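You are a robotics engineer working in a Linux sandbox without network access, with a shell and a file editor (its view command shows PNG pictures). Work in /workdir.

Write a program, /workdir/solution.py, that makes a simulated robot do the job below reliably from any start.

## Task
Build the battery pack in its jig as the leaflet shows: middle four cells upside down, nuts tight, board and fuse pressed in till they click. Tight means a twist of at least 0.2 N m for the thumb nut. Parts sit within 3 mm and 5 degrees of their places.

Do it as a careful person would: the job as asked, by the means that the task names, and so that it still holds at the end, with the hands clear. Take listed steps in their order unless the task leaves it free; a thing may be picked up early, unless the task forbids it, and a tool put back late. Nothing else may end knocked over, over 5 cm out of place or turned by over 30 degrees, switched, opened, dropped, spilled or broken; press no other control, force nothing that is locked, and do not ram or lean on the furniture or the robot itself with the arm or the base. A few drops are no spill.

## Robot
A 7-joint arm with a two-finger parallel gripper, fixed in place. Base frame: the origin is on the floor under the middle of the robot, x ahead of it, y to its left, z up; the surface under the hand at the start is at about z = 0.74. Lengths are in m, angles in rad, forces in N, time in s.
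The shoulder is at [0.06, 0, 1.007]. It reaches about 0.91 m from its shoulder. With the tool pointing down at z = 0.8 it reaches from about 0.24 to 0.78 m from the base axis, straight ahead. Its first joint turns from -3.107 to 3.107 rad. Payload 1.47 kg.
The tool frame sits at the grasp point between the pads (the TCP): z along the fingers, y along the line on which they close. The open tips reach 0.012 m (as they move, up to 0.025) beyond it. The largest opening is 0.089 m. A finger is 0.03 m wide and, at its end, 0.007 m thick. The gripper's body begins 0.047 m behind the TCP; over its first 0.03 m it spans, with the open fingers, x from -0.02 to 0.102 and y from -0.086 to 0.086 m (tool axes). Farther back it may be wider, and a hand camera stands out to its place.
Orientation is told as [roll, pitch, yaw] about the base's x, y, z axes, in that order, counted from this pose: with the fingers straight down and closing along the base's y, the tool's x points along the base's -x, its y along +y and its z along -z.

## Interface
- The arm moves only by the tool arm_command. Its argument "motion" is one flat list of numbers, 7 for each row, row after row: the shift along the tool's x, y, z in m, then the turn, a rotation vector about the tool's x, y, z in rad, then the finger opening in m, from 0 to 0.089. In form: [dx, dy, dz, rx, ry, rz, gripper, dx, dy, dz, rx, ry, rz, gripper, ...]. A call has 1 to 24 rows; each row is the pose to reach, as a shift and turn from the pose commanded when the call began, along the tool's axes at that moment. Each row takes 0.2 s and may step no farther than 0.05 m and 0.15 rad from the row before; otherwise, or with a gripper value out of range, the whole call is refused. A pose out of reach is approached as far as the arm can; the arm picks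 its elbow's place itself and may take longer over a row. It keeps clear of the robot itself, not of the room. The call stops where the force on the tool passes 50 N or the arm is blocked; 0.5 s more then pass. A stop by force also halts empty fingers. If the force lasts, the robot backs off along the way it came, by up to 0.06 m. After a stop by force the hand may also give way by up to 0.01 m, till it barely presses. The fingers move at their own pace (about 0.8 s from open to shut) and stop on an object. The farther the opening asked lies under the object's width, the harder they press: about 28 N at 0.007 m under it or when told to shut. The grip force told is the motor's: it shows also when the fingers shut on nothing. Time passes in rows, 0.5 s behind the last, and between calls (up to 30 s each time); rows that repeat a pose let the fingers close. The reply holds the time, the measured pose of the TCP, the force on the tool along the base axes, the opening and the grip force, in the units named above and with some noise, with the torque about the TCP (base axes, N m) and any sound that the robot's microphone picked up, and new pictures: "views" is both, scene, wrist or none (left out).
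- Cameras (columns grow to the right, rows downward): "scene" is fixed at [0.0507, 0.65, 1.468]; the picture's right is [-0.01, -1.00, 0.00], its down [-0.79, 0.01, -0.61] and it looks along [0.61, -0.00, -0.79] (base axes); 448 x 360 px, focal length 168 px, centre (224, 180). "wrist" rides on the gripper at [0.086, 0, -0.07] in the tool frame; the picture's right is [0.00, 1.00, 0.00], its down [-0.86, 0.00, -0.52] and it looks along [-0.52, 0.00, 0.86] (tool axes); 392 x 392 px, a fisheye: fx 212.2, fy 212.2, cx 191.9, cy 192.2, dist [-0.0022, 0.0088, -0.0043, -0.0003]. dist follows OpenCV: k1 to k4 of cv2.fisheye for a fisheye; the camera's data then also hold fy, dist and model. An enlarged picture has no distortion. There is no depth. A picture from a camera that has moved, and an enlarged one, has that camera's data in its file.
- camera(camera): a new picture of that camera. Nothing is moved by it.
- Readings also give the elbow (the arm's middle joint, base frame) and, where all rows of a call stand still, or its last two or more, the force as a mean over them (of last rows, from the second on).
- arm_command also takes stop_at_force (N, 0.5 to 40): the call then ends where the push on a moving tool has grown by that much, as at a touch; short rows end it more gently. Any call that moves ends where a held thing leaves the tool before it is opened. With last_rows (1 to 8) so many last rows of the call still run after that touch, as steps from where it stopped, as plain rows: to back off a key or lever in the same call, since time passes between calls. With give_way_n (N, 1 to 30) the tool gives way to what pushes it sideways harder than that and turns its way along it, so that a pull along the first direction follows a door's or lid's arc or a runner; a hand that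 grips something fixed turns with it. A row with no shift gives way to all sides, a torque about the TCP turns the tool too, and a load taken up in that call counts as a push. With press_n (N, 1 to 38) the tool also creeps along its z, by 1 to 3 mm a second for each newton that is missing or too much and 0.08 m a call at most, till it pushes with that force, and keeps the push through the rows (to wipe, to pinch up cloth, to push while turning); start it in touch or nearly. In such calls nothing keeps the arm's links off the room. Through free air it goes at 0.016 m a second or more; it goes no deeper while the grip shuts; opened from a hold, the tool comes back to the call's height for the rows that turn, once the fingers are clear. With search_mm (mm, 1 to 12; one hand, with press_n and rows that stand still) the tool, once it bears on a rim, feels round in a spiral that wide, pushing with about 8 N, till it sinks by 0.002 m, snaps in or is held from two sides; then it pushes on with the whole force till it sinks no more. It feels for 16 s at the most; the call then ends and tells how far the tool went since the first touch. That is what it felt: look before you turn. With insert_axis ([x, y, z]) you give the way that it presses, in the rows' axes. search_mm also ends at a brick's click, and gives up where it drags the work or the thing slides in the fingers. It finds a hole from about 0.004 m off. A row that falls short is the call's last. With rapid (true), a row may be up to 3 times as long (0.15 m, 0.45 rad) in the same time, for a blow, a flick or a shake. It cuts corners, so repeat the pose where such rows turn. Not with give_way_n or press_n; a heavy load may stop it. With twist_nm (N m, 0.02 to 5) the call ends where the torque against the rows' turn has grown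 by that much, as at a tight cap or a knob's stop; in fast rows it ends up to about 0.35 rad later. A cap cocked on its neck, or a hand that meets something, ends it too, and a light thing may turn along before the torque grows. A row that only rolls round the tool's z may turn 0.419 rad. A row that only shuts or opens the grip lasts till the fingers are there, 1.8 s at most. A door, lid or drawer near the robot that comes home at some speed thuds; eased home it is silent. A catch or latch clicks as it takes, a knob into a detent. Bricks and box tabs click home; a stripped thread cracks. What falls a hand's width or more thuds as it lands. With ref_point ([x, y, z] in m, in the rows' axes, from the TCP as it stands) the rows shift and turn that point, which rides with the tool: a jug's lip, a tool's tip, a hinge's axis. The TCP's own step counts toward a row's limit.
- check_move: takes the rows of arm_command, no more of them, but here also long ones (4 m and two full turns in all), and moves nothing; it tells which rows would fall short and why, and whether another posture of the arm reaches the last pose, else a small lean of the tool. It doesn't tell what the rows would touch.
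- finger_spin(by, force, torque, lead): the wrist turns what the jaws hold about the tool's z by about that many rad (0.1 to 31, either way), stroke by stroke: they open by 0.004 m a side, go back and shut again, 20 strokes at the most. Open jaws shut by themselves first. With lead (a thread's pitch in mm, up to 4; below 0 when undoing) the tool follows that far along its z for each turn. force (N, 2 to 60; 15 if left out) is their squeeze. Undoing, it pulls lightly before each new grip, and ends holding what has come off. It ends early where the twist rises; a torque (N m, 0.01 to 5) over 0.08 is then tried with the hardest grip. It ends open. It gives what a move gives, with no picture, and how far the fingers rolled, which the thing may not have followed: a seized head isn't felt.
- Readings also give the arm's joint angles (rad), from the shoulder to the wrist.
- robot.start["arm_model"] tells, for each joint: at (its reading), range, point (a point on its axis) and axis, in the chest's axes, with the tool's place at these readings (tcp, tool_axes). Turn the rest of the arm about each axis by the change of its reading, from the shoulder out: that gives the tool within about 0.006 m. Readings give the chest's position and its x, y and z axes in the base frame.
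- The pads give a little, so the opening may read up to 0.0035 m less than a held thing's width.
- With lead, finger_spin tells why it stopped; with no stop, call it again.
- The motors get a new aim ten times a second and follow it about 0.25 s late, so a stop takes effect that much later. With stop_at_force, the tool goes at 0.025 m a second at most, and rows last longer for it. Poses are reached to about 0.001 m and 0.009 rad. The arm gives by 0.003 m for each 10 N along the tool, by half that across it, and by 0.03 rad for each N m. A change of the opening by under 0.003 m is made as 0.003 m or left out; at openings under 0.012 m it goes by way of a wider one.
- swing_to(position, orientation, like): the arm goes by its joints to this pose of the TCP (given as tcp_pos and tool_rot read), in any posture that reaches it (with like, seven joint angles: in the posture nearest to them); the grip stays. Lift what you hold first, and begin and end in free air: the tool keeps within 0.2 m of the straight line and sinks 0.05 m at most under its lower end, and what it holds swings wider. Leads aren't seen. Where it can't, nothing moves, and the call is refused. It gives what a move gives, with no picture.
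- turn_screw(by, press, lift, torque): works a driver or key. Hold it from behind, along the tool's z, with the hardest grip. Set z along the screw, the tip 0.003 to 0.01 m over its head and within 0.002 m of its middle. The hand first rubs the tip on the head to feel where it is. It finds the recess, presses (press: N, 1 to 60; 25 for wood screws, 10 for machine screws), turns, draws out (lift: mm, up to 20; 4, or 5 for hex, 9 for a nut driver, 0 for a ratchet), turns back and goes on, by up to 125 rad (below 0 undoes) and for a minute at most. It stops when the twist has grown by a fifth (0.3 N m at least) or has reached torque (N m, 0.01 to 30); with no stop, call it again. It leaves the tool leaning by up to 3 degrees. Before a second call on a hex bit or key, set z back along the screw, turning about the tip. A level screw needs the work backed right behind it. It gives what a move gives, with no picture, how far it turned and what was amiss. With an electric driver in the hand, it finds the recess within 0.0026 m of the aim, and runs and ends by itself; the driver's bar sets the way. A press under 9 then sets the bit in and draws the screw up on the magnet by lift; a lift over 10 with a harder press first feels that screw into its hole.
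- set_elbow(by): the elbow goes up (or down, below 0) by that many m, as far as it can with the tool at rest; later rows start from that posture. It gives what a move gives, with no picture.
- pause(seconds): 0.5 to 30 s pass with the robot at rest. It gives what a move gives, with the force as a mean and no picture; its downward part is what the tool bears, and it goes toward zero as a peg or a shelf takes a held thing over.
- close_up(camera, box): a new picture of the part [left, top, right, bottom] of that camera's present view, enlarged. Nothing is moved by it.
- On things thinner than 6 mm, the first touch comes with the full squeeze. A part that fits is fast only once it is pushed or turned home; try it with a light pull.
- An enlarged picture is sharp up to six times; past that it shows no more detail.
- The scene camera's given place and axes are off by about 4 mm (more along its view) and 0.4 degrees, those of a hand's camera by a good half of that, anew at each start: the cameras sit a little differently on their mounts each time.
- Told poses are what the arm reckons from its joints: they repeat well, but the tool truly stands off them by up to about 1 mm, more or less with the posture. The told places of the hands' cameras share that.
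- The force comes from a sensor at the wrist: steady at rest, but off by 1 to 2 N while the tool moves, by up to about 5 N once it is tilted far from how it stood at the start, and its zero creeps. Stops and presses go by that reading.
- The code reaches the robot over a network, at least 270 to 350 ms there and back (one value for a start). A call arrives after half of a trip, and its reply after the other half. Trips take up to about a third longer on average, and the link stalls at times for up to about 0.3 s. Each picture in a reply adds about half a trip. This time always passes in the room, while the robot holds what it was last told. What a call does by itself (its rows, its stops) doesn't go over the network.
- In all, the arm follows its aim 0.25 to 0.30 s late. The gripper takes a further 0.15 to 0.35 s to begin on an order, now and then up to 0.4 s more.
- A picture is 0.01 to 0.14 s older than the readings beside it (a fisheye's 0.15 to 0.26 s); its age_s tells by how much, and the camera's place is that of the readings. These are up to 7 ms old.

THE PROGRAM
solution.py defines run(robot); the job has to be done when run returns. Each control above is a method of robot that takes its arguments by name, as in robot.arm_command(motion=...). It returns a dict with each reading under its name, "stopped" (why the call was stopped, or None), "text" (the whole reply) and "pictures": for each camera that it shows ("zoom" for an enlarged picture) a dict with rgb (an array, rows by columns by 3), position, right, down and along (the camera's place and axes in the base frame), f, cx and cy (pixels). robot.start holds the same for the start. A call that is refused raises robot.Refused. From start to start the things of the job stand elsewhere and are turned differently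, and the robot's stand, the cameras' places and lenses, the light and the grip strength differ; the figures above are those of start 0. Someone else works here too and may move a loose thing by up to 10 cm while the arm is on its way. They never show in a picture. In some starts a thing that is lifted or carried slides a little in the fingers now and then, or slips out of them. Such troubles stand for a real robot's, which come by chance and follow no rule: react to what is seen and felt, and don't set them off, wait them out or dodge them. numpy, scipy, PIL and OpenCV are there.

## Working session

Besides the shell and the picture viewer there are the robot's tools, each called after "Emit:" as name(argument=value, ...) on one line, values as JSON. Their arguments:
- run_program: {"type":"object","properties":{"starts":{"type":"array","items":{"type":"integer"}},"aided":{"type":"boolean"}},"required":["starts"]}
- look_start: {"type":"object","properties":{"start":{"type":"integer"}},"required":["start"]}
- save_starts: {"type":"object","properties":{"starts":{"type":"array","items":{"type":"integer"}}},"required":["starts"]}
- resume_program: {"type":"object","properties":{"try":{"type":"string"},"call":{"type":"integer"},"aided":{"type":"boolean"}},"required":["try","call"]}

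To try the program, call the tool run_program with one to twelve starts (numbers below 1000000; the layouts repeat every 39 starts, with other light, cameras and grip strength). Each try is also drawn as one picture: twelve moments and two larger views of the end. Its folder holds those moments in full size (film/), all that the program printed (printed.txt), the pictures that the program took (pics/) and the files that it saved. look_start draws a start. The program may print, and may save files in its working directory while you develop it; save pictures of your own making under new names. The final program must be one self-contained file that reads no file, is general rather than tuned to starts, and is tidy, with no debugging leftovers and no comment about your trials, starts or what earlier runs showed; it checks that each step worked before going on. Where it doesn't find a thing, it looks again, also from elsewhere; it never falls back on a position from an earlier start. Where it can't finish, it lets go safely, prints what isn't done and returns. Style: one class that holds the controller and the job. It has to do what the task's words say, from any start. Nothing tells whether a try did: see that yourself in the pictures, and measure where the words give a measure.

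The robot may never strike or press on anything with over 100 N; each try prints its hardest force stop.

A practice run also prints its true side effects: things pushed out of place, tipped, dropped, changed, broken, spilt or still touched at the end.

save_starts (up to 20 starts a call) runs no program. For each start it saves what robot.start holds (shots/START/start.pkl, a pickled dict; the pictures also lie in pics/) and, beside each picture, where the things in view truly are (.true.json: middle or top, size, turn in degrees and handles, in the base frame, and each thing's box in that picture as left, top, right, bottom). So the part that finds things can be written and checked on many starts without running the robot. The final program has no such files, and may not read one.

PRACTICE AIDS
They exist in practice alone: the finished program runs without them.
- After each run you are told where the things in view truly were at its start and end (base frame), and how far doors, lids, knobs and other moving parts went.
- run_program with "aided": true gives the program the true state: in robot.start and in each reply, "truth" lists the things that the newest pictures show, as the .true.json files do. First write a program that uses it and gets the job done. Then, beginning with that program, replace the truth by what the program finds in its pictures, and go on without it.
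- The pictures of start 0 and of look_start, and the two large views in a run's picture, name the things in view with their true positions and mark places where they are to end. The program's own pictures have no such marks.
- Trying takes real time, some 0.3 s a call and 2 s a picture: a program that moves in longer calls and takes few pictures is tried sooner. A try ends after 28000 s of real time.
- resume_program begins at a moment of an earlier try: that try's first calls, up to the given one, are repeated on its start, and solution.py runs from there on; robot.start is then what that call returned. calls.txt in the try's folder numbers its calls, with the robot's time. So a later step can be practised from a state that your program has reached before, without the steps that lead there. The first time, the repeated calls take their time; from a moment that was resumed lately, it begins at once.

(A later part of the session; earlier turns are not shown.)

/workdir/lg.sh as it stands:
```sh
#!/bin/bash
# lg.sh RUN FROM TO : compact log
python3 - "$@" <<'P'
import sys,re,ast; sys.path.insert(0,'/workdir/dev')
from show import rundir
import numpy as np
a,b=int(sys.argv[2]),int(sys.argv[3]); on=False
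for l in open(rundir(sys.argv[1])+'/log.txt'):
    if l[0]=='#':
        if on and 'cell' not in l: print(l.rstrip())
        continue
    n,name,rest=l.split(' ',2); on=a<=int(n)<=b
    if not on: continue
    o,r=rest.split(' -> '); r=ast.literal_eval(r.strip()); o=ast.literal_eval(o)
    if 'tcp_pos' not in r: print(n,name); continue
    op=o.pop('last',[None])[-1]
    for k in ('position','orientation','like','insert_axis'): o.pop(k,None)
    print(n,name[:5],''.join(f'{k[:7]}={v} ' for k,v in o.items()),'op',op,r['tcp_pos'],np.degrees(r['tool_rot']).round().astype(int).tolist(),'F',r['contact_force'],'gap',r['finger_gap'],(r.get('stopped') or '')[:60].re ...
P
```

```bash
cd /workdir && cat src/5_see.py
```

```text
    # ------------------------------------------------------------ looking

    def view_of(self, picture):
        """A view of a new picture. From here on the tool's place is reckoned from the camera's."""
        self.rebias(self.bias + (camera_pose(picture) @ inv(self.mount) - self.tool)[:3, 3])
        view = make_view(picture, camera_pose(picture) @ self.mount_error)
        view.blockers = [(None, self.tool, hand_solids(self.gap))]
        view.blockers += [(thing, thing.pose, thing.part.solids) for thing in self.things]
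        return view

    def close_up(self, points):
        """An enlarged view of the place of these points, taken once the arm has come to rest."""
        self.call("pause", seconds=0.5)
        pixels = project(make_view(self.lens, self.tool @ self.mount @ self.mount_error), points)
        size = len(self.lens["rgb"])
        half = np.clip(np.ptp(pixels, axis=0).max() / 2 + 10, size / 12, size / 2 - 30)
        middle = np.clip((pixels.min(0) + pixels.max(0)) / 2, half, size - half)
        reply = self.robot.close_up(camera="wrist", box=[int(v) for v in (*middle - half, *middle + half)])
        return self.view_of(reply["pictures"]["zoom"])

    def viewpoint(self, target, heading, tilt, distance):
        """The tool's pose at which the camera looks at a point from this far."""
        tool = tool_pose(0, 0, 0, heading, tilt)
        return pose(*(target - apply(tool @ self.mount, [0, 0, distance]))) @ tool

    def viewpoints(self, target, distance):
        """The free poses from which the camera looks down at a point, the handiest first."""
        tools = [self.viewpoint(target, heading_of(self.aim) + turn, tilt, distance)
                 for tilt in (15, 0, 30, 45, 60) for turn in sorted(wrap(turns(12)), key=abs)]
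        tools = [tool for tool in tools if self.reaches(tool) and self.is_clear([tool], 0.015)]
        if not tools:
            raise RuntimeError("a thing lies where it can't be looked at")
        return tools

    def covered(self, view):
        """The pixels that show the hand, its load or the fisheye's rim."""
        size = len(view.image)
        steps = np.arange(1.5, size, 4)
        pixels = np.stack(np.meshgrid(steps, steps), -1)
        near = [entry for entry in view.blockers if not entry[0] or entry[0] is self.held]
        mask = hidden(near, view.camera[:3, 3], apply(view.camera, 0.5 * rays(view, pixels)))
        mask |= norm(pixels - view.centre, axis=-1) > view.f[0]
        mask = cv2.resize(mask.astype(np.uint8), (size, size), interpolation=cv2.INTER_NEAREST)
        return cv2.dilate(mask, np.ones((7, 7), np.uint8)) > 0

    def look(self):
        """Takes a picture and brings the map up to date with it."""
        view = self.view_of(self.robot.camera(camera="wrist")["pictures"]["wrist"])
        view.plan = plan_of(view, self.covered(view))
        seen = np.argwhere(view.plan[::2, ::2] == MAT) * 2 * MM - PLAN_REACH + view.camera[:2, 3]
        self.mat[self.on_map(seen)] = True
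        view.blockers = [entry for entry in view.blockers if not entry[0] or not self.is_loose(entry[0])]
        for part in SOUGHT:
            if part is not JIG or not self.jig:
                self.update(view, part)
                view.blockers += [(thing, thing.pose, part.solids) for thing in self.loose(part)]
        return view

    def is_loose(self, thing):
        return not thing.in_pack and thing is not self.held

    def loose(self, part):
        return [thing for thing in self.things if thing.part.name == part.name and self.is_loose(thing)]

    def add(self, part, T, score=1.0):
        self.things.append(SimpleNamespace(part=part, pose=T, score=score, eyes=[], doubts=0, in_pack=False))
        return self.things[-1]

    def forget(self, thing):
        self.things = [other for other in self.things if other is not thing]

    def update(self, view, part):
        """Moves, adds and drops the map's things of one kind by what a view shows."""
        found = []
        for score, T in candidates(view, part, TABLE + 0.018 * (part is LID), 0.45):
            T = self.grounded(view, part, T)
            anchors = apply(T, part.marks[0][0]) + [0, 0, 0.002]
            if (in_sight(view, anchors) & steep(view, anchors, 1.4)).mean() > 0.6 and not self.clashes(part, T):
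                found.append((score, T))
        eye, size = view.camera[:3, 3], np.ptp(part.corners, axis=0)[:2].max()
        top = part.corners.mean(0) + [0, 0, 0.035 * (part is CELL)]
        for thing in self.loose(part):
            place = apply(thing.pose, top)
            level = [on_sight(view, T, top, place[2]) if thing.score > 1 else T for _, T in found]
            away = [norm(apply(T, top) - place) for T in level]
            if away and min(away) < max(0.012, 0.15 * size):
                score, T = found.pop(int(np.argmin(away)))
                thing.eyes = thing.eyes * int(min(away) < max(0.006, 0.05 * size)) + [eye]
                if score > part.sure and (score > thing.score or min(away) > 0.0035):
                    thing.part, thing.score = part, score
                    thing.pose = self.refined(view, thing, T)
            elif part not in FIXED and (self.in_plain_sight(view, thing) or self.clashes(part, thing.pose)):
                self.forget(thing)
                self.trace_('gone', thing)  #DBG
        for score, T in found:
            if score > part.sure:
                thing = self.add(part, T, score)
                thing.pose, thing.eyes = self.refined(view, thing, T), [eye]
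                self.trace_('new', thing)  #DBG
        for thing in sorted(self.loose(part), key=lambda thing: (thing.doubts, -thing.score))[1:]:
            if part in FIXED or (part in SINGLE and thing.score < 0.9):
                self.forget(thing)
        for lid in self.loose(LID) if part is LID else ():
            rest = (self.loose(REST) or [self.add(REST, lid.pose)])[0]
            rest.pose = lid.pose if apart(rest.pose, lid.pose) < 0.015 else rest.pose

    def clashes(self, part, T):
        """Whether a part at this pose would stand inside a big thing that stays put, or is a piece of another.

        A leaflet that turns its back on the robot is the table's edge.
        """
        if part is LEAFLET:
            return apply(inv(T), self.arm.points[0])[1] > 0
        if part in FIXED or part is LID:
            return False
        if part is TUMBLED and any(norm(apply(thing.pose, points)[:, :2] - T[:2, 3], axis=1).min() < 0.023
                                   for thing in self.things for points, colours in thing.part.marks[:1]
                                   if colours & (RED | ORANGE) and thing.part is not TUMBLED):
            return True
        points = apply(T, part.skin)
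        inside = [distance_to(solid, apply(inv(thing.pose), points)) < 0 for thing in self.things
                  if thing.part in FIXED and (thing.part, part) != (TRAY, CELL) for solid in thing.part.solids]
        return np.any(inside, 0).mean() > 0.15

    def refined(self, view, thing, T):
        return fit([view], thing, T, ON_SURFACE, 0.005)[0] if len(thing.part.skin) > 100 else T

    def in_plain_sight(self, view, thing):
        points = apply(thing.pose, np.vstack([points for points, _ in thing.part.marks]))
        shown = on_plan(view, points[:, 0] + 1j * points[:, 1], points[:, 2]) > 0
        return (in_sight(view, points + [0, 0, 0.002], thing) & steep(view, points, 1.0) & shown).mean() > 0.95

    def grounded(self, view, part, T):
        """A pose at a thing's usual height, moved along the line of sight onto what it lies on."""
        mark = part.marks[0][0].mean(0)
        if part is LID and any(distance_to(REST.solids[0], apply(inv(rest.pose), [T[:3, 3]])) > 0.015
                               for rest in self.loose(REST)):
            return on_sight(view, T, mark, TABLE + mark[2])
        if part in FIXED or part is LID:
            return T
        for carrier in [thing for kind in CARRIERS + (TRAY, REST) if kind is not part for thing in self.loose(kind)]:
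            middle, half, _ = carrier.part.solids[0]
            lift = 0.004 if (carrier.part, part) == (TRAY, CELL) else carrier.pose[2, 3] + middle[2] + half[2] - TABLE
            on_top = on_sight(view, T, mark, apply(T, mark)[2] + lift)
            if (np.abs(apply(inv(carrier.pose) @ on_top, mark) - middle)[:2] < half[:2]).all():
                return on_top
        return T

    def measure(self, thing):
        """Measures a loose thing in a close-up. Tells whether it is what the map takes it for."""
        part, T = thing.part, thing.pose
        view, guesses = self.close_up(apply(T, part.corners)), [T]
        if part is SHORT_STRIP:
            guesses.append(T @ CROSSWISE)
        if part is LYING_CELL:
            guesses = [way @ pose(z=along) for way, along in product((T, T @ UPSIDE_DOWN), (0, 0.01, -0.01))]
            bands = [shows(view, apply(guess, BAND), DARK) for guess in guesses]
            guesses = [guess for guess, band in zip(guesses, bands) if band > max(bands) - 0.3]
        if part is CELL:
            guesses += [on_sight(view, T, [0, 0, 0.07], TABLE + 0.07 + height) for height in (0, 0.004, 0.022)]
        if part is LID:
            guesses = [on_sight(view, T, point, TABLE + height)
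                       for point, height in product(grid((0, -112, 112), [0], [0]), (0.018, 0))]
        if part.name == NUT.name:
            guesses = nut_guesses(view, T)
        T, share = max((best_fit(view, thing, guesses, ON_SURFACE, reach) for reach in (0.003, 0.007)),
                       key=lambda result: result[1])
        if share < 0.7:
            tilted, more = fit([view], thing, T, ANYHOW)
            T, share = (tilted, more) if more > share + 0.15 else (T, share)
        self.debug('measure', view, thing, T, share)  #DBG
        if share > 0.5:
            thing.pose, thing.score = T, 2.0
            if part.name == NUT.name:
                thing.part = min((NUT, NUT_ON_EDGE, NUT_ON_HEAD), key=lambda way: abs(way.rest[2, 2] - T[2, 2]))
        return share > 0.5

    def views_round(self, point, distance, take_view):
        """Takes views of a point from three sides, as far apart as they can be with the point in sight."""
        others = [(thing, thing.pose, thing.part.solids) for thing in self.things
                  if away_from(thing, point[None]) > 0.003]
        tools, views = self.viewpoints(point, distance), []
        tools = [tool for tool in tools if not hidden(others, (tool @ self.mount)[:3, 3], point[None])[0]] or tools
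        self.opening = OPEN
        for _ in range(3):
            away = [min((apart(tool @ self.mount, view.camera) for view in views), default=0) for tool in tools]
            self.travel(tools[np.argmax(away)])
            views.append(take_view())
        return views

    def is_missing(self, part):
        """Whether fewer of a part than the pack takes are on the map for certain."""
        names = [part.name] + [CELL.name] * (part is LYING_CELL) + [TUMBLED.name] * (part is FUSE)
        count = sum(thing.part.name in names and is_certain(thing) for thing in self.things)
        return count < {LYING_CELL.name: len(POCKETS), NUT.name: len(STUDS)}.get(part.name, 1)

    def find_perched(self, part, near):
        """Looks round a point for a part that has come to lie on or against something; gives it if there is one."""
        views, middle = self.views_round(np.r_[near[:2], TABLE + 0.04], 0.26, self.look), part.corners.mean(0)
        if not self.is_missing(part):
            return None
        if part is LYING_CELL:
            return self.find_stray_cell(views, near)
        fits = [fit(views, SimpleNamespace(part=part), T, PERCHED, 0.005) for T in perches(views, part, near)]
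        self.dump(views, part, near, fits)  #DBG
        for T, share in sorted(fits, key=lambda result: -result[1]):
            if share > 0.65 and apply(T - part.rest, middle)[2] > TABLE + 0.006 and not self.clashes(part, T):
                return self.replace(self.loose(part), part, T)
        return None

    def find_stray_cell(self, views, near):
        """A cell, at any slope, that these views of a point show and that isn't on the map, if there is one."""
        middle, guesses = CELL.corners.mean(0), stray_cells(views, near)
        if guesses:
            views = views + self.views_round(apply(guesses[0], middle), 0.22, self.look)
        fits = fit_cells(views, stray_cells(views, near) + perches(views, LYING_CELL, near))
        self.dump(views, LYING_CELL, near, fits)  #DBG
        for T, share in sorted(fits, key=lambda result: -result[1]):
            free = all(away_from(thing, apply(T, [middle])) > 0 for thing in self.things if is_certain(thing))
            if share > 0.52 and free and stray_teal(views, apply(T, grid([0], [0], range(14, 63, 6)))).mean() > 0:
                T = T @ pose(yaw=np.arctan2(-T[2, 1], -T[2, 0]))
                return self.replace(self.loose(CELL) + self.loose(LYING_CELL), CELL if T[2, 2] > 0.9 else LYING_CELL, T)
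        return None

    def replace(self, things, part, T):
        """Puts a part on the map instead of those of these things that are about where it is."""
        for thing in things:
            if norm(apply(T - thing.pose, part.corners.mean(0))) < 0.023:
                self.forget(thing)
        return self.add(part, T, 2.0)

    def measure_tumbled(self, fuse):
        """Looks at a fuse from three sides and notes it as tumbled. Gives its body's axes; None if it is none."""
        middle = apply(fuse.pose, fuse.part.corners.mean(0))
        views = self.views_round(middle, 0.19, lambda: self.close_up(middle + grid((-25, 25), (-25, 25), [0])))
        T, miss = min((fit_block(views, FUSE_BODY, colours, middle) for colours in (ORANGE, ORANGE | YELLOW)),
                      key=lambda result: result[1])
        print('   tumbled', self.robot.n, T[:3].round(3).tolist(), miss)  #DBG
        if miss > MM:
            fuse.doubts += 1
            return None
        self.things = [thing for thing in self.things if thing.part not in (FUSE, TUMBLED)] + [fuse]
        fuse.part, fuse.pose = TUMBLED, pose(*T[:3, 3])
        return T[:3, :3].T

    def check_hold(self, view=None):
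        """Looks at the held thing and corrects where it is taken to sit in the fingers."""
        view = view or self.close_up(apply(self.held.pose, self.held.part.corners))
        pinch = self.tool @ pose(z=tip_of(self.gap) - 0.006)
        slacks = ([0.0005, 0.0003, 0.0005, 0.003, 0.006, 0.004], [0.003, 0.0005, 0.004, 0.03, 0.1, 0.01])
        T, share = fit([view], self.held, self.held.pose, slacks[0], 0.002, pinch)
        best = share + 0.15
        for slide, turn in product((0, 0.005), (0, 8, -8)) if share < 0.65 else ():
            guess = raised(pinch @ pitch(turn) @ inv(pinch) @ self.held.pose, -slide)
            slipped, more = fit([view], self.held, guess, slacks[1], 0.004, pinch)
            if more > best:
                T, share, best = slipped, more, more
        self.debug('hold', view, self.held, T, share, pinch)  #DBG
        self.held.pose, self.grasp = T, SimpleNamespace(tool=inv(T) @ self.tool, width=self.grasp.width)
        return share > 0.35

    def find_socket(self, seat):
        """Measures the held fuse and its socket in one close-up. Gives the fuse's seat as it shows there."""
        view = self.close_up(np.vstack([apply(self.held.pose, FUSE.corners), apply(seat, SOCKET.corners)]))
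        if not self.check_hold(view):
            raise RuntimeError("the fuse doesn't sit in the fingers as it should")
        view.blockers = [entry for entry in view.blockers if not entry[0] or entry[0] is self.held]
        socket, guesses = SimpleNamespace(part=SOCKET, pose=seat), [raised(seat, way * MM) for way in (0, 0.8, -0.8)]
        T, share = best_fit(view, socket, guesses, [0.0008] * 3 + [0.001, 0.001, 0.003], 0.0012)
        self.debug('socket', view, socket, T, share, seat)  #DBG
        return T if share > 0.6 else seat

    def sits(self, thing, target):
        """Measures a thing in the pack in a close-up. Tells whether it is at its place."""
        view = self.close_up(apply(target, thing.part.corners))
        T, share = fit([view], thing, target, IN_PLACE, 0.002)
        best = max(share + 0.2, 0.6)
        for slack, reach in ((LEANING, 0.004), (ANYHOW, 0.006)):
            if share < 0.55:
                askew, more = fit([view], thing, target, slack, reach)
                T, share = (askew, more) if more > best else (T, share)
        T = T if share >= 0.55 else target
        self.debug('sits', view, thing, T, share)  #DBG
        thing.pose, thing.score, way, turn = T, share, 0.0027, 4.5
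        if thing.part in (CELL, LYING_CELL):
            top, way, turn = T if T[2, 2] > 0 else T @ UPSIDE_DOWN, 0.004, 6
            if (shows(view, apply(top, circle(6.8, 70, 16)), RED) > 0.25) != (T[2, 2] > 0):
                return False
        return (share > SEEN and norm(apply(T - target, thing.part.corners.mean(0))) < way
                and angle_between(T, target) < np.radians(turn))

    def sits_as_seen_from_above(self, thing, target):
        self.travel(self.viewpoints(apply(target, thing.part.corners.mean(0)), 0.22)[0])
        return self.sits(thing, target)

    def is_seated(self, thing, target):
        return self.sits(thing, target) or self.sits_as_seen_from_above(thing, target)

    def survey(self, wide=False):
        """Looks over the table from a fan of places; wide, also from others, near and far."""
        out = self.jig.pose[:2, 3] - self.arm.points[0, :2]
        fan = [(turn, 0.52, 1.02, 20) for turn in (40, 20, 0, -20, -40)]
        if wide:
            fan = [(turn, radius, 0.98, tilt) for radius, tilt, turns_ in (
                (0.56, 20, range(-60, 61, 20)), (0.34, 0, range(70, -71, -28))) for turn in turns_]
        if wrap(self.joints[0] - np.arctan2(out[1], out[0])) < 0:
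            fan.reverse()
        for turn, radius, height, tilt in fan:
            self.look_from(np.arctan2(out[1], out[0]) + np.radians(turn), radius, height, tilt)

    def look_from(self, azimuth, radius, height, tilt):
        """Looks outwards and down from a place that is told from the shoulder, if the hand gets there."""
        place = self.arm.points[0, :2] + radius * np.array([np.cos(azimuth), np.sin(azimuth)])
        tool = tool_pose(*place, height, azimuth, tilt)
        if self.reaches(tool) and self.is_clear([tool], 0.025):
            with suppress(RuntimeError):
                self.travel(tool)
            self.look()

    def find_jig(self):
        """Looks for the jig, first where the mat shows, then farther and farther round."""
        self.look()
        shoulder, searched = self.arm.points[0, :2], False
        for turn, radius in zip((0, -20, 20, 0, -15, 15, -45, 45, -80, 80), [0.44] * 3 + [0.55] * 3 + [0.44] * 4):
            known = [thing.pose[:2, 3] for thing in self.loose(JIG)] or np.argwhere(self.mat) * MAP_STEP - MAP_REACH
            out = (np.mean(known, 0) if len(known) else self.tool[:2, 3]) - shoulder
            azimuth = np.arctan2(out[1], out[0]) + np.radians(turn if searched or not self.loose(JIG) else 0)
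            searched = bool(self.loose(JIG))
            self.look_from(azimuth, radius, 1.05, 26)
            if self.loose(JIG) and self.loose(LEAFLET):
                return
        if not self.loose(JIG):
            raise RuntimeError("the jig isn't to be seen")

    def calibrate(self):
        """Measures the jig from several sides, and with it how the camera sits on its mount."""
        jig = self.loose(JIG)[0]
        middle, views, mounts = apply(jig.pose, [0, 0, 0.03]), [], []
        out = middle[:2] - self.arm.points[0, :2]
        self.mount_error = np.eye(4)
        for turn, tilt in ((-2.7, 0), (-1.6, 0), (0, 30), (0, -12), (1.6, 0), (2.7, 0)):
            tool = self.viewpoint(middle, np.arctan2(out[1], out[0]) + turn, tilt, 0.25)
            if self.reaches(tool) and self.is_clear([tool], 0.02):
                self.travel(tool)
                views.append(self.close_up(apply(jig.pose, grid((-112, 112), (-28, 28), [26]))))
                mounts.append(untwist(inv(pose(*-self.bias) @ self.tool @ self.mount) @ views[-1].camera))
        T, error, share = fit_mount(views, jig)
        for view in views[2:3]: self.debug('jig', view, jig, T, share)  #DBG
        if len(views) < 3 or share < 0.6:
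            raise RuntimeError("the jig couldn't be measured")
        self.things = [thing for thing in self.things if thing.part in FIXED and thing.part is not REST]
        self.mount = self.mount @ twist(np.mean(mounts, 0))
        self.jig, self.mount_error, jig.pose, jig.in_pack = jig, error, T, True
```

```bash
cd /workdir && cat src/2_parts.py
```

```text
# ---------------------------------------------------------------- the parts
#
# A part has marks (points, with the colours that they show) to find it by, and edges to measure it
# by. An edge point is a row: place, tangent, outward direction and the colour step that is expected
# from outside to inside (ANY where it isn't known). All sizes here are in mm.

MAT, GREY, DARK, RED, ORANGE, YELLOW, BLUE, TEAL, OTHER = (1 << k for k in range(9))
ANY = np.zeros(3)
BRIGHTER = np.ones(3) / 3
REDDER = np.array([1.0, -0.6, -0.4])
BLUER = np.array([0.0, -1.0, 1.0])
PALER = np.array([0.0, 0.4, 0.6])

POCKETS = [(x, y) for x in np.arange(-62.5, 63, 25) for y in (12.5, -12.5)]
STUDS = (-96, 96)


def but(colours):
    return 511 & ~colours


def circle(radius, z, count=8):
    return np.c_[radius * np.cos(turns(count)), radius * np.sin(turns(count)), np.full(count, z)] * MM


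def border(hx, hy, z, nx, ny):
    return np.vstack([grid(np.linspace(-hx, hx, nx), (-hy, hy), [z]),
                      grid((-hx, hx), np.linspace(-hy, hy, ny + 2)[1:-1], [z])])


def edge_rows(points, tangent, outward, step):
    return np.hstack([np.broadcast_to(v, points.shape) for v in (points * MM, tangent, outward, step)])


def line(a, b, outward, step, count):
    a, b = np.array(a, float), np.array(b, float)
    points = a + np.outer(np.arange(1, count + 1) / (count + 1), b - a)
    return edge_rows(points, (b - a) / norm(b - a), outward, step)


def ring(x, y, z, radius, step, count=16):
    out = circle(1 / MM, 0, count)
    return edge_rows(out * radius + [x, y, z], np.cross([0, 0, 1], out), out, step)


def rect(x0, x1, y0, y1, z, step, nx, ny):
    return np.vstack([line((x0, y0, z), (x1, y0, z), (0, -1, 0), step, nx),
                      line((x0, y1, z), (x1, y1, z), (0, 1, 0), step, nx),
                      line((x0, y0, z), (x0, y1, z), (-1, 0, 0), step, ny),
                      line((x1, y0, z), (x1, y1, z), (1, 0, 0), step, ny)])


def outline(low, high, eye, step, counts):
    """The edges of a block that stand against the background; counts for those along x, y and z."""
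    ends, rows = np.array([low, high], float), [np.zeros((0, 12))]
    for k in np.nonzero(counts)[0]:
        i, j = (k + 1) % 3, (k + 2) % 3
        for si, sj in ((0, 0), (0, 1), (1, 0), (1, 1)):
            a, b, out = ends[0].copy(), ends[1].copy(), np.zeros(3)
            a[i] = b[i] = ends[si, i]
            a[j] = b[j] = ends[sj, j]
            out[i], out[j] = 2 * si - 1, 2 * sj - 1
            if ((eye - a)[i] * out[i] > 0) != ((eye - a)[j] * out[j] > 0):
                rows.append(line(a, b, out, step, counts[k]))
    return np.vstack(rows)


def flanks(x, y, z0, z1, radius, eye, step, count):
    """The two lines along which an upright cylinder stands against the background."""
    way = eye[:2] - [x, y]
    if norm(way) < 1.5 * radius:
        return np.zeros((0, 12))
    angles = np.arctan2(way[1], way[0]) + np.array([-1, 1]) * np.arccos(radius / norm(way))
    outs = np.c_[np.cos(angles), np.sin(angles), [0, 0]]
    return np.vstack([line(o * radius + [x, y, z0], o * radius + [x, y, z1], o, step, count) for o in outs])


def facing(rows, eye):
    return rows[((eye * MM - rows[:, :3]) * rows[:, 6:9]).sum(1) > 0]


def jig_edges(eye):
    rows = [rect(104, 111, -26, 26, 25.8, REDDER, 2, 14)]
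    rows += [ring(x, y, 25.8, 12.1, -BRIGHTER, 12) for x, y in POCKETS]
    for k, x in zip((-1, 1), STUDS):
        rows += [flanks(x, 0, 68, 90, 2.9, eye, ANY, 6), ring(x, 0, 62.8, 5.9, ANY, 12),
                 line((-105, 28 * k, 25.8), (105, 28 * k, 25.8), (0, k, 0), ANY, 20)]
    return rows


def cell_end(z, plus):
    if plus:
        return [ring(0, 0, z, 9.55, REDDER, 24), ring(0, 0, z, 4.3, PALER, 12)]
    return [ring(0, 0, z, 9.75, ANY, 20), ring(0, 0, z, 8, BRIGHTER, 16)]


def cell_edges(eye):
    band = facing(ring(0, 0, 9.65, 10.45, PALER, 20), eye)
    band[:, 6:9] = 0, 0, -1
    rows = [flanks(0, 0, 2, 68, 10.45, eye, ANY, 14), band]
    for z, plus, seen in ((69.6, True, eye[2] > 80), (0.4, False, eye[2] < -10)):
        rows += cell_end(z, plus) if seen else [facing(ring(0, 0, z, 10.3, ANY, 24), eye)]
    return rows


def upper_edges(eye):
    return [outline((-112, -28, 0), (112, 28, 14), eye, ANY, (24, 8, 0)),
            rect(104, 111, -26, 26, 14, REDDER, 2, 12),
            rect(-75, 23.8, -25, 25, 14, ANY, 10, 8), rect(26.2, 75, -25, 25, 14, ANY, 5, 8),
            *[ring(x, 0, 14, 3.55, ANY, 10) for x in STUDS]]


def strip_edges(eye, half):
    rows = [rect(-half, half, -23.9, 23.9, 1.4, REDDER, int(half / 2), 12)]
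    if abs(eye[1]) > 0.1 * eye[2]:
        y = np.sign(eye[1])
        rows += [line((-5.5, y, 20), (5.5, y, 20), (0, 0, 1), -BRIGHTER, 8),
                 line((8 * y, y, 4), (8 * y, y, 17), (y, 0, 0), -BRIGHTER, 6),
                 line((-8 * y, y, 4), (-8 * y, y, 17), (-y, 0, 0), -BRIGHTER, 6)]
    return rows


def lid_edges(eye):
    return [outline((-112, -28, 0), (112, 28, 5), eye, ANY, (24, 8, 0)),
            rect(105, 111, -26, 26, 5, np.array([0, -1, 0]), 2, 12),
            *[rect(x - 9.6, x + 9.6, -2.6, 2.6, 5, ANY, 6, 2) for x in (-25, 50)],
            *[ring(x, 0, 5, 3.55, ANY, 10) for x in STUDS]]


def nut_edges(eye):
    slope = eye[2] / norm(eye)
    rows = [ring(0, 0, 15 * (slope > 0), 3.35, ANY, 14)] if abs(slope) > 0.15 else []
    if slope > 0.6:
        return rows + [ring(0, 0, 15, 12.1, ANY, 28)]
    hub = facing(ring(0, 0, 0, 7.5, ANY, 20), eye)
    if slope < -0.6:
        return rows + [hub, ring(0, 0, 4, 12.1, ANY, 28)]
    hub = hub[~hides(box(-12, 12, -12, 12, 4, 15), eye * MM, hub[:, :3])]
    return rows + [hub, flanks(0, 0, 4, 15, 12.9, eye, ANY, 5),
                   *[facing(ring(0, 0, z, 12.3, ANY, 28), eye) for z in (4.1, 14.9)]]


def board_edges(eye):
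    rows = [outline((-52, -22, 4), (52, 22, 5.6), eye, BLUER, (22, 10, 0))]
    rows += [line((-23, 13.1 * k, 18.8), (1, 13.1 * k, 18.8), (0, k, 0), BRIGHTER, 6) for k in (-1, 1)]
    rows += [rect(x - 8, x + 8, y - 0.8, y + 0.8, 10.8, np.array([1, 0, -0.3]), 4, 1)
             for x in (-37.5, 37.5) for y in (-3.5, 3.5)]
    return rows


def fuse_edges(eye):
    body = outline((-1.95, -9.15, 6.7), (1.95, 9.15, 14), eye, REDDER, (0, 10 * (eye[2] > 6), 4))
    head = outline((-2.7, -9.4, 16.7), (2.7, 9.4, 19.08), eye, REDDER, (0, 6, 0))
    rows = [body[body[:, 8] <= 0], head[head[:, 8] > 0]]
    for y in (-4.6, 4.6):
        blade = outline((-0.3, y - 2.65, 0), (0.3, y + 2.65, 6.5), eye, ANY, (0, 5, 3))
        blade = blade[blade[:, 8] <= 0]
        rows.append(blade[~hides(box(-2.1, 2.1, -9.3, 9.3, 6.5, 19), eye * MM, blade[:, :3])])
    return rows


def socket_edges(eye):
    near = np.sign(eye[0])
    rows = [outline((-5, -12, -2.7), (5, 12, 6.5), eye, ANY, (0, 0, 6))]
    for k in (-1, 1):
        rows += [line((5 * k, -7.5, 6.5), (5 * k, 7.5, 6.5), (k, 0, 0), BRIGHTER * k * near, 8),
                 line((1.8 * k, -7.5, 6.5), (1.8 * k, 7.5, 6.5), (k, 0, 0), -BRIGHTER, 6),
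                 line((-5, 8.8 * k, 6.5), (5, 8.8 * k, 6.5), (0, k, 0), -BRIGHTER, 4)]
    return rows


def leaflet_edges(eye):
    return [line((-215, 0, 2), (215, 0, 2), (0, -1, 0), BRIGHTER, 30),
            *[line((215 * k, 0, 2), (215 * k, 70, 133), (k, 0, 0), BRIGHTER, 10) for k in (-1, 1)]]


def part(name, edges, solids, marks, symmetry=1, rest=np.eye(4), grasps=(), rough=(), sure=0.74):
    """A kind of thing, resting in one way.

    symmetry is the number of equal turns about its z (0 where it is round), and rest its pose over
    the surface. Its grasps serve to put it into the pack, the rough ones only to move it about.
    It counts as seen where its marks agree with a picture by a share of sure.
    """
    points = np.vstack([skin(solid, 0.011) for solid in solids])
    return SimpleNamespace(name=name, edges=edges, solids=solids, marks=marks, symmetry=symmetry, rest=rest,
                           grasps=list(grasps), rough=list(rough), sure=sure, skin=points,
                           corners=np.array(list(product(*zip(points.min(0), points.max(0))))))


def strip(name, half):
    return part(name, lambda eye: strip_edges(eye, half),
                [box(-half, half, -24, 24, 0, 1.5), box(-8, 8, -1, 1, 0, 20)],
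                [(border(half - 4, 20, 1.5, int(half / 5), 3), ORANGE),
                 (grid((-half - 4, half + 4), (-16, -8, 0, 8, 16), [1.5]), but(ORANGE)),
                 (grid(np.linspace(6 - half, half - 6, 6), (-28, 28), [1.5]), but(ORANGE))], 2,
                grasps=top_grasps(2, 7, leans=TILTS),
                rough=top_grasps(2, 5, leans=FAR) + top_grasps(16, 4, leans=TILTS + FAR, frame=CROSSWISE)
                + top_grasps(16, 4, leans=product((0, 15, -15, 30), (8, -8, 15, -15)), frame=CROSSWISE))


def cell(name, marks, **more):
    return part(name, cell_edges, [box(-10.5, 10.5, -10.5, 10.5, 0, 70, 10.5)], marks, 0, **more)


def tipped_nut(rest, grasps):
    """A nut that doesn't stand on its hub. Its grasps serve to turn it over by a quarter."""
    return part(NUT.name, nut_edges, NUT.solids, NUT.marks, 0, rest, grasps,
                top_grasps(26, 2, leans=TILTS + FAR, frame=inv(rest)))


TILTS = [(tilt, 0) for tilt in (0, 10, -10, 20, -20, 30)]
FAR = [(38, 0), (46, 0), (54, 0)]
ROLLS = [(tilt, roll) for roll in (4, -4, 8, -8) for tilt in (0, 12, -12, 24)]
CROSSWISE = pose(yaw=np.pi / 2)
UPSIDE_DOWN = pose(z=0.07, yaw=np.pi) @ pitch(180)
CELL_LYING = pose(z=0.0105) @ LYING @ pose(z=-0.035)
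FUSE_LYING = pose(z=0.0022) @ pitch(87.5) @ pose(z=-0.012)
ON_EDGE = pose(z=0.013) @ pitch(-90) @ pose(z=-0.0095)
ON_HEAD = pose(z=0.015, yaw=np.pi) @ pitch(180)
BAND = grid([-9], (-5.5, -2, 2, 5.5), (3, 6.5))
PLUS_END = [slant_grasp(21, tilt, 61, 7) for tilt in (60, 50, 65)]
TO_LAY = [slant_grasp(21, 45, 64, 7)]
MINUS_END = [slant_grasp(21, tilt, 61, 7, UPSIDE_DOWN) for tilt in (60, 50, 65)]

LEAFLET = part("leaflet", leaflet_edges,
               [box(-218, 218, 0.53 * z - 1, 160, z, z + np.clip(z, 7.5, 30))
                for z in (0, 7.5, 15, *range(30, 270, 30))],
               [(grid(np.linspace(-190, 190, 9), [4], [8]), GREY),
                (np.vstack([grid((-207, 207), [0.53 * z], [z]) for z in (15, 35, 55, 75)]), GREY),
                (grid(np.linspace(-200, 200, 11), [-14], [0]), MAT),
                (np.vstack([grid((-230, 230), [0.53 * z - 4], [z]) for z in (5, 20, 35)]), MAT)])
JIG = part("jig", jig_edges,
           [box(-140, 140, -40, 40, -8, 5), box(-120, 120, -37, 37, 0, 12), box(-112, 112, -28, 28, 0, 26),
            *[box(x - 6, x + 6, -6, 6, 0, 63, 6) for x in STUDS],
            *[box(x - 3, x + 3, -3, 3, 0, 93, 3) for x in STUDS]],
           [(grid([107.5], (-20, -14, 14, 20), [26]), RED),
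            (grid((-104, -84, 84), (-20, -14, 14, 20), [26]), DARK),
            (grid((-132, 132), (-14, -7, 7, 14), [0]), GREY | YELLOW),
            (grid((-90, -45, 0, 45, 90), (-56, 56), [5]), but(DARK))], rest=pose(z=0.008), sure=0.6)
TRAY = part("tray", lambda eye: [outline((-87, -66, 0), (87, 66, 21), eye, BRIGHTER, (20, 16, 0))],
            [box(-87, 87, -66, 66, 0, 21)],
            [(border(82, 61, 21, 7, 4), GREY | TEAL | RED), (grid((-42, 0, 42), (-21, 21), [21]), but(MAT)),
             (grid((-98, 98), (-40, -20, 0, 20, 40), [10]), but(GREY)),
             (grid((-60, -30, 0, 30, 60), (-77, 77), [10]), but(GREY))], 2, sure=0.7)
REST = part("lid rest", lambda eye: [outline((-90, -20, -18), (150, 20, 0), eye, BRIGHTER, (24, 6, 0))],
            [box(-90, 150, -20, 20, -18, 0), box(115, 150, -20, 20, 0, 8)],
            [(grid(np.linspace(-84, 144, 12), (-14, 0, 14), [0]), GREY),
             (grid(np.linspace(-80, 140, 8), (-26, 26), [-5]), but(GREY)),
             (grid((-98, 158), (-10, 0, 10), [-5]), but(GREY))], rest=pose(z=0.018))
CELL = cell("cell", [(circle(6.5, 70), RED), (circle(13.5, 70), but(RED)), (grid([0], [0], (20, 35, 50)), but(MAT))],
            grasps=top_grasps(21, 59, headings=[0]) + top_grasps(21, 56, headings=[0], leans=TILTS[1::2]),
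            rough=top_grasps(21, 52, headings=[0], leans=FAR), sure=0.9)
LYING_CELL = cell("lying cell", [(grid([-9], (-5, 0, 5), (63, 59, 13)), TEAL), (BAND, DARK),
                                 (grid([-10], [0], np.linspace(20, 52, 5)), TEAL | DARK | GREY),
                                 (np.vstack([grid([0], (-15, 15), (6, 20, 35, 50, 64)), grid([0], (-4, 4), (-9, 79))]),
                                  but(TEAL))],
                  rest=CELL_LYING, grasps=PLUS_END + MINUS_END,
                  rough=top_grasps(21, 3, (0, 20, -20), leans=TILTS + ROLLS + FAR, frame=inv(CELL_LYING))
                  + top_grasps(70, 3, (0, 7, -7, 12, -12), leans=TILTS + FAR, frame=inv(CELL_LYING) @ CROSSWISE))
UPPER = part("upper cell holder", upper_edges,
             [box(-112, 112, -28, 28, 0, 9.2), *[box(-112, 112, y, y + 3, 0, 14) for y in (-28, 25)],
              *[box(*ends, -28, 28, 0, 14) for ends in ((-112, -75), (23.8, 26.2), (75, 112))]],
             [(grid([107.5], (-20, -10, 0, 10, 20), [14]), RED),
              (grid((-106, -85, 85), (-21, -12, 12, 21), [14]), GREY),
              (grid((-50, -25, 0, 50), [0], [9]), GREY), (border(121, 37, 7, 8, 2), but(GREY))],
             grasps=top_grasps(56, 2, (0, 20, -20, 40, -40), leans=TILTS[:3] + ROLLS),
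             rough=top_grasps(56, 2, (60, -60, 85, -85), leans=TILTS + ROLLS))
LID = part("clamp lid", lid_edges, [box(-112, 112, -28, 28, 0, 5)],
           [(grid([108], (-20, -10, 0, 10, 20), [5]), RED | ORANGE),
            (grid(np.linspace(-106, 96, 8), (-21, 21), [5]), YELLOW), (border(119, 35, 3, 8, 2), but(YELLOW))],
           grasps=top_grasps(56, -3, (0, 20, -20, 40, -40)) + top_grasps(56, 0.8, (0, 20, -20))
           + top_grasps(56, -6, (0, 30, -30), leans=TILTS[1:3] + ROLLS),
           rough=top_grasps(56, 0.8, (50, -50, 80, -80), leans=TILTS + ROLLS))
BOARD = part("circuit board", board_edges,
             [box(-52, 52, -22, 22, 0, 5.6), box(-23, 1, -13.1, 13.1, 0, 18.8), box(11, 21, -12, 12, 0, 14.8)],
             [(np.vstack([grid((-47, -36, 36, 47), (-17, 17), [5.6]), grid((-48, 48), (-10, 10), [5.6])]), BLUE),
              (grid((-19, -11, -3), (-9, 0, 9), [17]), GREY), (grid([16], (-8, -3, 3, 8), [14.8]), DARK),
              (border(57, 27, 4, 6, 2), but(BLUE))],
             grasps=top_grasps(26.2, 8, [-11], leans=TILTS),
             rough=top_grasps(26.2, 7.5, [-11], leans=FAR + ROLLS)
             + [grasp for along, heading in ((-10, 0), (10, np.pi))
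                for grasp in top_grasps(44, 7.5, [along], [heading], FAR[1:], pose(-0.001) @ CROSSWISE)])
LONG_STRIP, SHORT_STRIP = strip("long copper strip", 48.2), strip("short copper strip", 23.2)
NUT = part("thumb nut", nut_edges, [box(-13, 13, -13, 13, 0, 15, 13)],
           [(np.vstack([circle(8.5, 15, 10), circle(4, 15)]), YELLOW), (circle(17, 15, 12), but(YELLOW))], 0,
           grasps=top_grasps(26, 4, headings=[0]), rough=top_grasps(26, 2, headings=[0], leans=TILTS[1:] + FAR),
           sure=0.85)
NUT_ON_EDGE = tipped_nut(ON_EDGE, [slant_grasp(26, 66, 0.5, -1.5, LYING), slant_grasp(26, 62, 2.5, -1.5, LYING)])
NUT_ON_HEAD = tipped_nut(ON_HEAD, [slant_grasp(26, 66, 0, -1, ON_HEAD @ LYING)])
FUSE = part("fuse", fuse_edges, [box(-2.8, 2.8, -9.6, 9.6, 6.5, 19), box(-0.4, 0.4, -7.3, 7.3, 0, 6.5)],
            [(grid([-2], (-6.5, 0, 6.5), (9, 12.5, 16.5)), ORANGE), (grid([0], (-4.6, 4.6), (1.8, 3.6)), GREY),
             (grid([0], (-14, 14), (9, 12.5, 16)), but(ORANGE | RED)),
             (grid([0], (-5, 5), (1.5, 24)), but(ORANGE | RED))],
            2, FUSE_LYING, [slant_grasp(19, tilt, 15.3, 1.6) for tilt in (62, 57)],
            top_grasps(19, 0.8, (1, 9, -7), leans=TILTS[:1], frame=inv(FUSE_LYING))
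            + top_grasps(19, 0.8, [1], leans=TILTS[1:] + FAR, frame=inv(FUSE_LYING), deep=4), sure=0.9)
PACK = part("finished pack", None, [box(-112, 112, -28, 28, 0, 98)], [])
SOCKET = part("fuse socket", socket_edges, [box(-5, 5, -12, 12, -2.7, 6.5)], [])
FUSE_BODY = np.array([2.4, 9.3, 6.2]) * MM
TUMBLED = part("tumbled fuse", lambda eye: [np.zeros((0, 12))], [box(-8, 8, -8, 8, -6, 6, 8)],
               [(circle(2.5, 0, 6), ORANGE), (circle(18, 0, 16), but(ORANGE | RED))], 1, pose(z=0.009), sure=0.95)

# Things are sought in this order: what may hide or carry another comes first.
SOUGHT = [LEAFLET, JIG, TRAY, CELL, UPPER, LID, REST, BOARD, LYING_CELL, LONG_STRIP, SHORT_STRIP, NUT, FUSE, TUMBLED]
```

```bash
cd /workdir && ./lg.sh 55.63 395 470 | cut -c1-220; cat ov.py | head -40
```

```text
395 arm_c rows=2  op 0.05 [0.4308, 0.3285, 0.9108] [0, 0, -135] F [0.2, 0.1, 0.0] gap 0.0496  
396 pause seconds=0.5  op None [0.431, 0.3285, 0.9105] [0, 0, -135] F [0.2, 0.1, 0.1] gap 0.0496  
397 close_up
398 swing  op None [0.4818, 0.0579, 0.901] [0, 15, -135] F [0.4, 0.9, 0.0] gap 0.0496  
399 arm_c rows=2  op 0.05 [0.4823, 0.0585, 0.8679] [0, 15, -135] F [0.7, 0.9, 0.0] gap 0.0496  
400 camera
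401 pause seconds=0.5  op None [0.4823, 0.0585, 0.8681] [0, 15, -135] F [0.7, 1.0, 0.1] gap 0.0496  
402 close_up
403 arm_c rows=3  op 0.089 [0.5254, 0.0126, 0.8435] [0, 15, -135] F [0.2, 0.8, -0.2] gap 0.0888  
404 pause seconds=0.5  op None [0.5252, 0.013, 0.8438] [0, 15, -135] F [0.5, 0.9, 0.0] gap 0.0888  
405 close_up
406 arm_c rows=2  op 0.089 [0.5252, 0.013, 0.8906] [0, 15, -135] F [0.2, 0.4, -0.7] gap 0.0888  
407 swing  op None [0.525, 0.0119, 0.8871] [0, 0, 45] F [0.1, 0.2, -0.1] gap 0.0888  
408 arm_c rows=2  op 0.089 [0.5253, 0.0114, 0.843] [0, 0, 45] F [0.1, 0.0, 0.0] gap 0.0888  
409 pause seconds=0.5  op None [0.5253, 0.0116, 0.843] [0, 0, 45] F [0.1, 0.0, 0.1] gap 0.0888  
410 close_up
411 arm_c rows=2  op 0.089 [0.5241, 0.0117, 0.8877] [0, 0, 45] F [-0.1, 0.0, 0.0] gap 0.0888  
412 swing  op None [0.525, 0.03, 0.8873] [0, 0, -45] F [0.1, 0.3, 0.1] gap 0.0888  
413 arm_c rows=2  op 0.089 [0.5247, 0.029, 0.8439] [0, 0, -45] F [0.0, 0.0, 0.5] gap 0.0888  
414 pause seconds=0.5  op None [0.5246, 0.029, 0.8436] [0, 0, -45] F [-0.1, 0.0, 0.3] gap 0.0888  
415 close_up
416 arm_c rows=2  op 0.089 [0.525, 0.0295, 0.8868] [0, 0, -45] F [0.2, 0.0, -0.2] gap 0.0888  
417 swing  op None [0.5298, 0.0176, 0.8871] [0, 0, 36] F [0.1, -0.2, -0.3] gap 0.0888  
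418 arm_c rows=2  op 0.089 [0.5296, 0.0178, 0.84] [0, 0, 36] F [0.1, 0.1, 0.6] gap 0.0888  
419 arm_c rows=5  op 0.032 [0.53, 0.0177, 0.8098] [0, 0, 36] F [0.1, 0.0, 0.2] gap 0.032  
420 arm_c stop_at=6 rows=11  op 0.032 [0.5299, 0.018, 0.7792] [0, 0, 36] F [0.4, 0.2, 0.2] gap 0.032  
421 arm_c rows=1  op 0.007 [0.5299, 0.018, 0.7799] [0, 0, 36] F [0.0, -0.2, 0.7] gap 0.0064  
422 arm_c rows=1  op 0.032 [0.53, 0.018, 0.7798] [0, 0, 36] F [0.2, 0.0, 0.2] gap 0.0324  
423 arm_c rows=3  op 0.032 [0.5297, 0.0181, 0.84] [0, 0, 36] F [0.3, 0.0, 0.1] gap 0.0324  
424 arm_c rows=2  op 0.032 [0.5295, 0.018, 0.8993] [0, 0, 36] F [0.3, 0.0, 0.0] gap 0.0324  
425 arm_c rows=1  op 0.089 [0.5298, 0.0184, 0.9002] [0, 0, 36] F [0.5, 0.1, 0.2] gap 0.0888  
426 camera
# new fuse 1.00 [0.521 0.011 0.751] 30
# gone tumbled fuse 1.00 [0.53  0.018 0.753] -0
427 arm_c rows=3  op 0.089 [0.5227, 0.0132, 0.9393] [0, 15, 36] F [0.1, -0.1, 0.4] gap 0.0888  
428 camera
429 swing  op None [0.5696, 0.0468, 0.9319] [0, 0, -144] F [0.0, -0.1, 0.0] gap 0.0888  
430 camera
431 swing  op None [0.5588, -0.0218, 0.9322] [0, 0, 126] F [0.4, -0.1, 0.2] gap 0.0888  
432 camera
433 arm_c rows=5  op 0.089 [0.4838, 0.0627, 0.8681] [0, 15, 126] F [0.1, -0.4, 0.2] gap 0.0888  
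434 camera
435 pause seconds=0.5  op None [0.4837, 0.0623, 0.8682] [0, 15, 126] F [0.1, -0.5, 0.2] gap 0.0888  
436 close_up
437 arm_c rows=3  op 0.089 [0.5236, 0.0238, 0.8431] [0, 15, 126] F [0.1, -0.5, 0.2] gap 0.0888  
438 pause seconds=0.5  op None [0.5236, 0.0238, 0.843] [0, 15, 126] F [0.3, -0.4, 0.4] gap 0.0888  
439 close_up
440 arm_c rows=2  op 0.089 [0.5231, 0.0244, 0.8901] [0, 15, 126] F [0.2, -0.7, 0.2] gap 0.0888  
441 swing  op None [0.524, 0.0244, 0.8877] [0, 0, -54] F [0.2, 0.1, -0.2] gap 0.0888  
442 arm_c rows=2  op 0.089 [0.5238, 0.0242, 0.8435] [0, 0, -54] F [0.1, 0.2, 0.0] gap 0.0888  
443 pause seconds=0.5  op None [0.5236, 0.0246, 0.8438] [0, 0, -54] F [0.0, 0.2, 0.2] gap 0.0888  
444 close_up
445 arm_c rows=2  op 0.089 [0.5233, 0.0245, 0.888] [0, 0, -54] F [0.3, -0.2, 0.0] gap 0.0888  
446 swing  op None [0.5416, 0.0216, 0.8879] [0, 0, -144] F [-0.1, 0.4, 0.0] gap 0.0888  
447 arm_c rows=2  op 0.089 [0.5413, 0.0217, 0.8439] [0, 0, -144] F [0.1, 0.1, -0.1] gap 0.0888  
448 pause seconds=0.5  op None [0.5411, 0.0217, 0.8438] [0, 0, -144] F [0.3, 0.2, -0.3] gap 0.0888  
449 close_up
450 arm_c rows=2  op 0.089 [0.5411, 0.0217, 0.8883] [0, 0, -144] F [0.0, 0.0, 0.0] gap 0.0888  
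451 arm_c rows=1  op 0.089 [0.5409, 0.0216, 0.8878] [0, 0, -144] F [0.0, 0.1, 0.0] gap 0.0888  
452 camera
# new fuse 1.00 [0.526 0.007 0.751] 50
# gone tumbled fuse 1.00 [0.533 0.016 0.75 ] -0
453 arm_c rows=3  op 0.089 [0.481, 0.0572, 0.8685] [0, 15, -144] F [0.6, 0.8, -0.4] gap 0.0888  
454 camera
455 pause seconds=0.5  op None [0.481, 0.0572, 0.8683] [0, 15, -144] F [0.8, 0.7, -0.3] gap 0.0888  
456 close_up
457 arm_c rows=3  op 0.089 [0.5219, 0.0069, 0.8437] [0, 15, -144] F [0.9, 0.7, -0.4] gap 0.0888  
458 pause seconds=0.5  op None [0.5218, 0.007, 0.8438] [0, 15, -144] F [0.6, 0.7, -0.5] gap 0.0888  
459 close_up
460 arm_c rows=2  op 0.089 [0.522, 0.0073, 0.89] [0, 15, -144] F [0.6, 0.3, -0.3] gap 0.0888  
461 swing  op None [0.5272, 0.0024, 0.8867] [0, 0, 66] F [0.6, 0.0, -0.3] gap 0.0888  
462 arm_c rows=2  op 0.089 [0.5276, 0.0025, 0.8427] [0, 0, 66] F [0.3, 0.2, -0.3] gap 0.0888  
463 pause seconds=0.5  op None [0.5272, 0.0024, 0.8425] [0, 0, 66] F [0.2, 0.0, -0.4] gap 0.0888  
464 close_up
465 arm_c rows=2  op 0.089 [0.5267, 0.0026, 0.886] [0, 0, 66] F [0.1, 0.0, -0.6] gap 0.0888  
466 swing  op None [0.521, 0.0194, 0.8865] [0, 0, -24] F [0.3, 0.3, -0.3] gap 0.0888  
467 arm_c rows=2  op 0.089 [0.5207, 0.0195, 0.8425] [0, 0, -24] F [0.0, 0.2, 0.0] gap 0.0888  
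468 pause seconds=0.5  op None [0.5207, 0.0195, 0.8427] [0, 0, -24] F [0.1, 0.2, 0.0] gap 0.0888  
469 close_up
470 arm_c rows=2  op 0.089 [0.5204, 0.0195, 0.8865] [0, 0, -24] F [-0.1, 0.2, -0.4] gap 0.0888  
#!/usr/bin/env python3
"ov.py RUN cols scale n... : overlays (dNNNN) or pictures (pNNN) by call number"
import sys,glob,cv2; sys.path.insert(0,'/workdir/dev')
from show import grid
from show import pic_of,rundir
run=rundir(sys.argv[1]); fs=[]
for a in sys.argv[4:]:
    if a[0]=='p': fs+=[pic_of(run)[int(a[1:])]]
    elif a.isdigit(): fs+=sorted(glob.glob('%s/d%04d_*.jpg'%(run,int(a))))
    else: fs+=sorted(glob.glob('%s/d*_%s_*.jpg'%(run,a)))
ims=[cv2.resize(cv2.imread(f),(784,784),interpolation=cv2.INTER_CUBIC)[...,::-1] for f in fs]
grid(ims,'/workdir/pics/a.png',int(sys.argv[2]),float(sys.argv[3]),[f.split('/')[-1][:-4] for f in fs])
```

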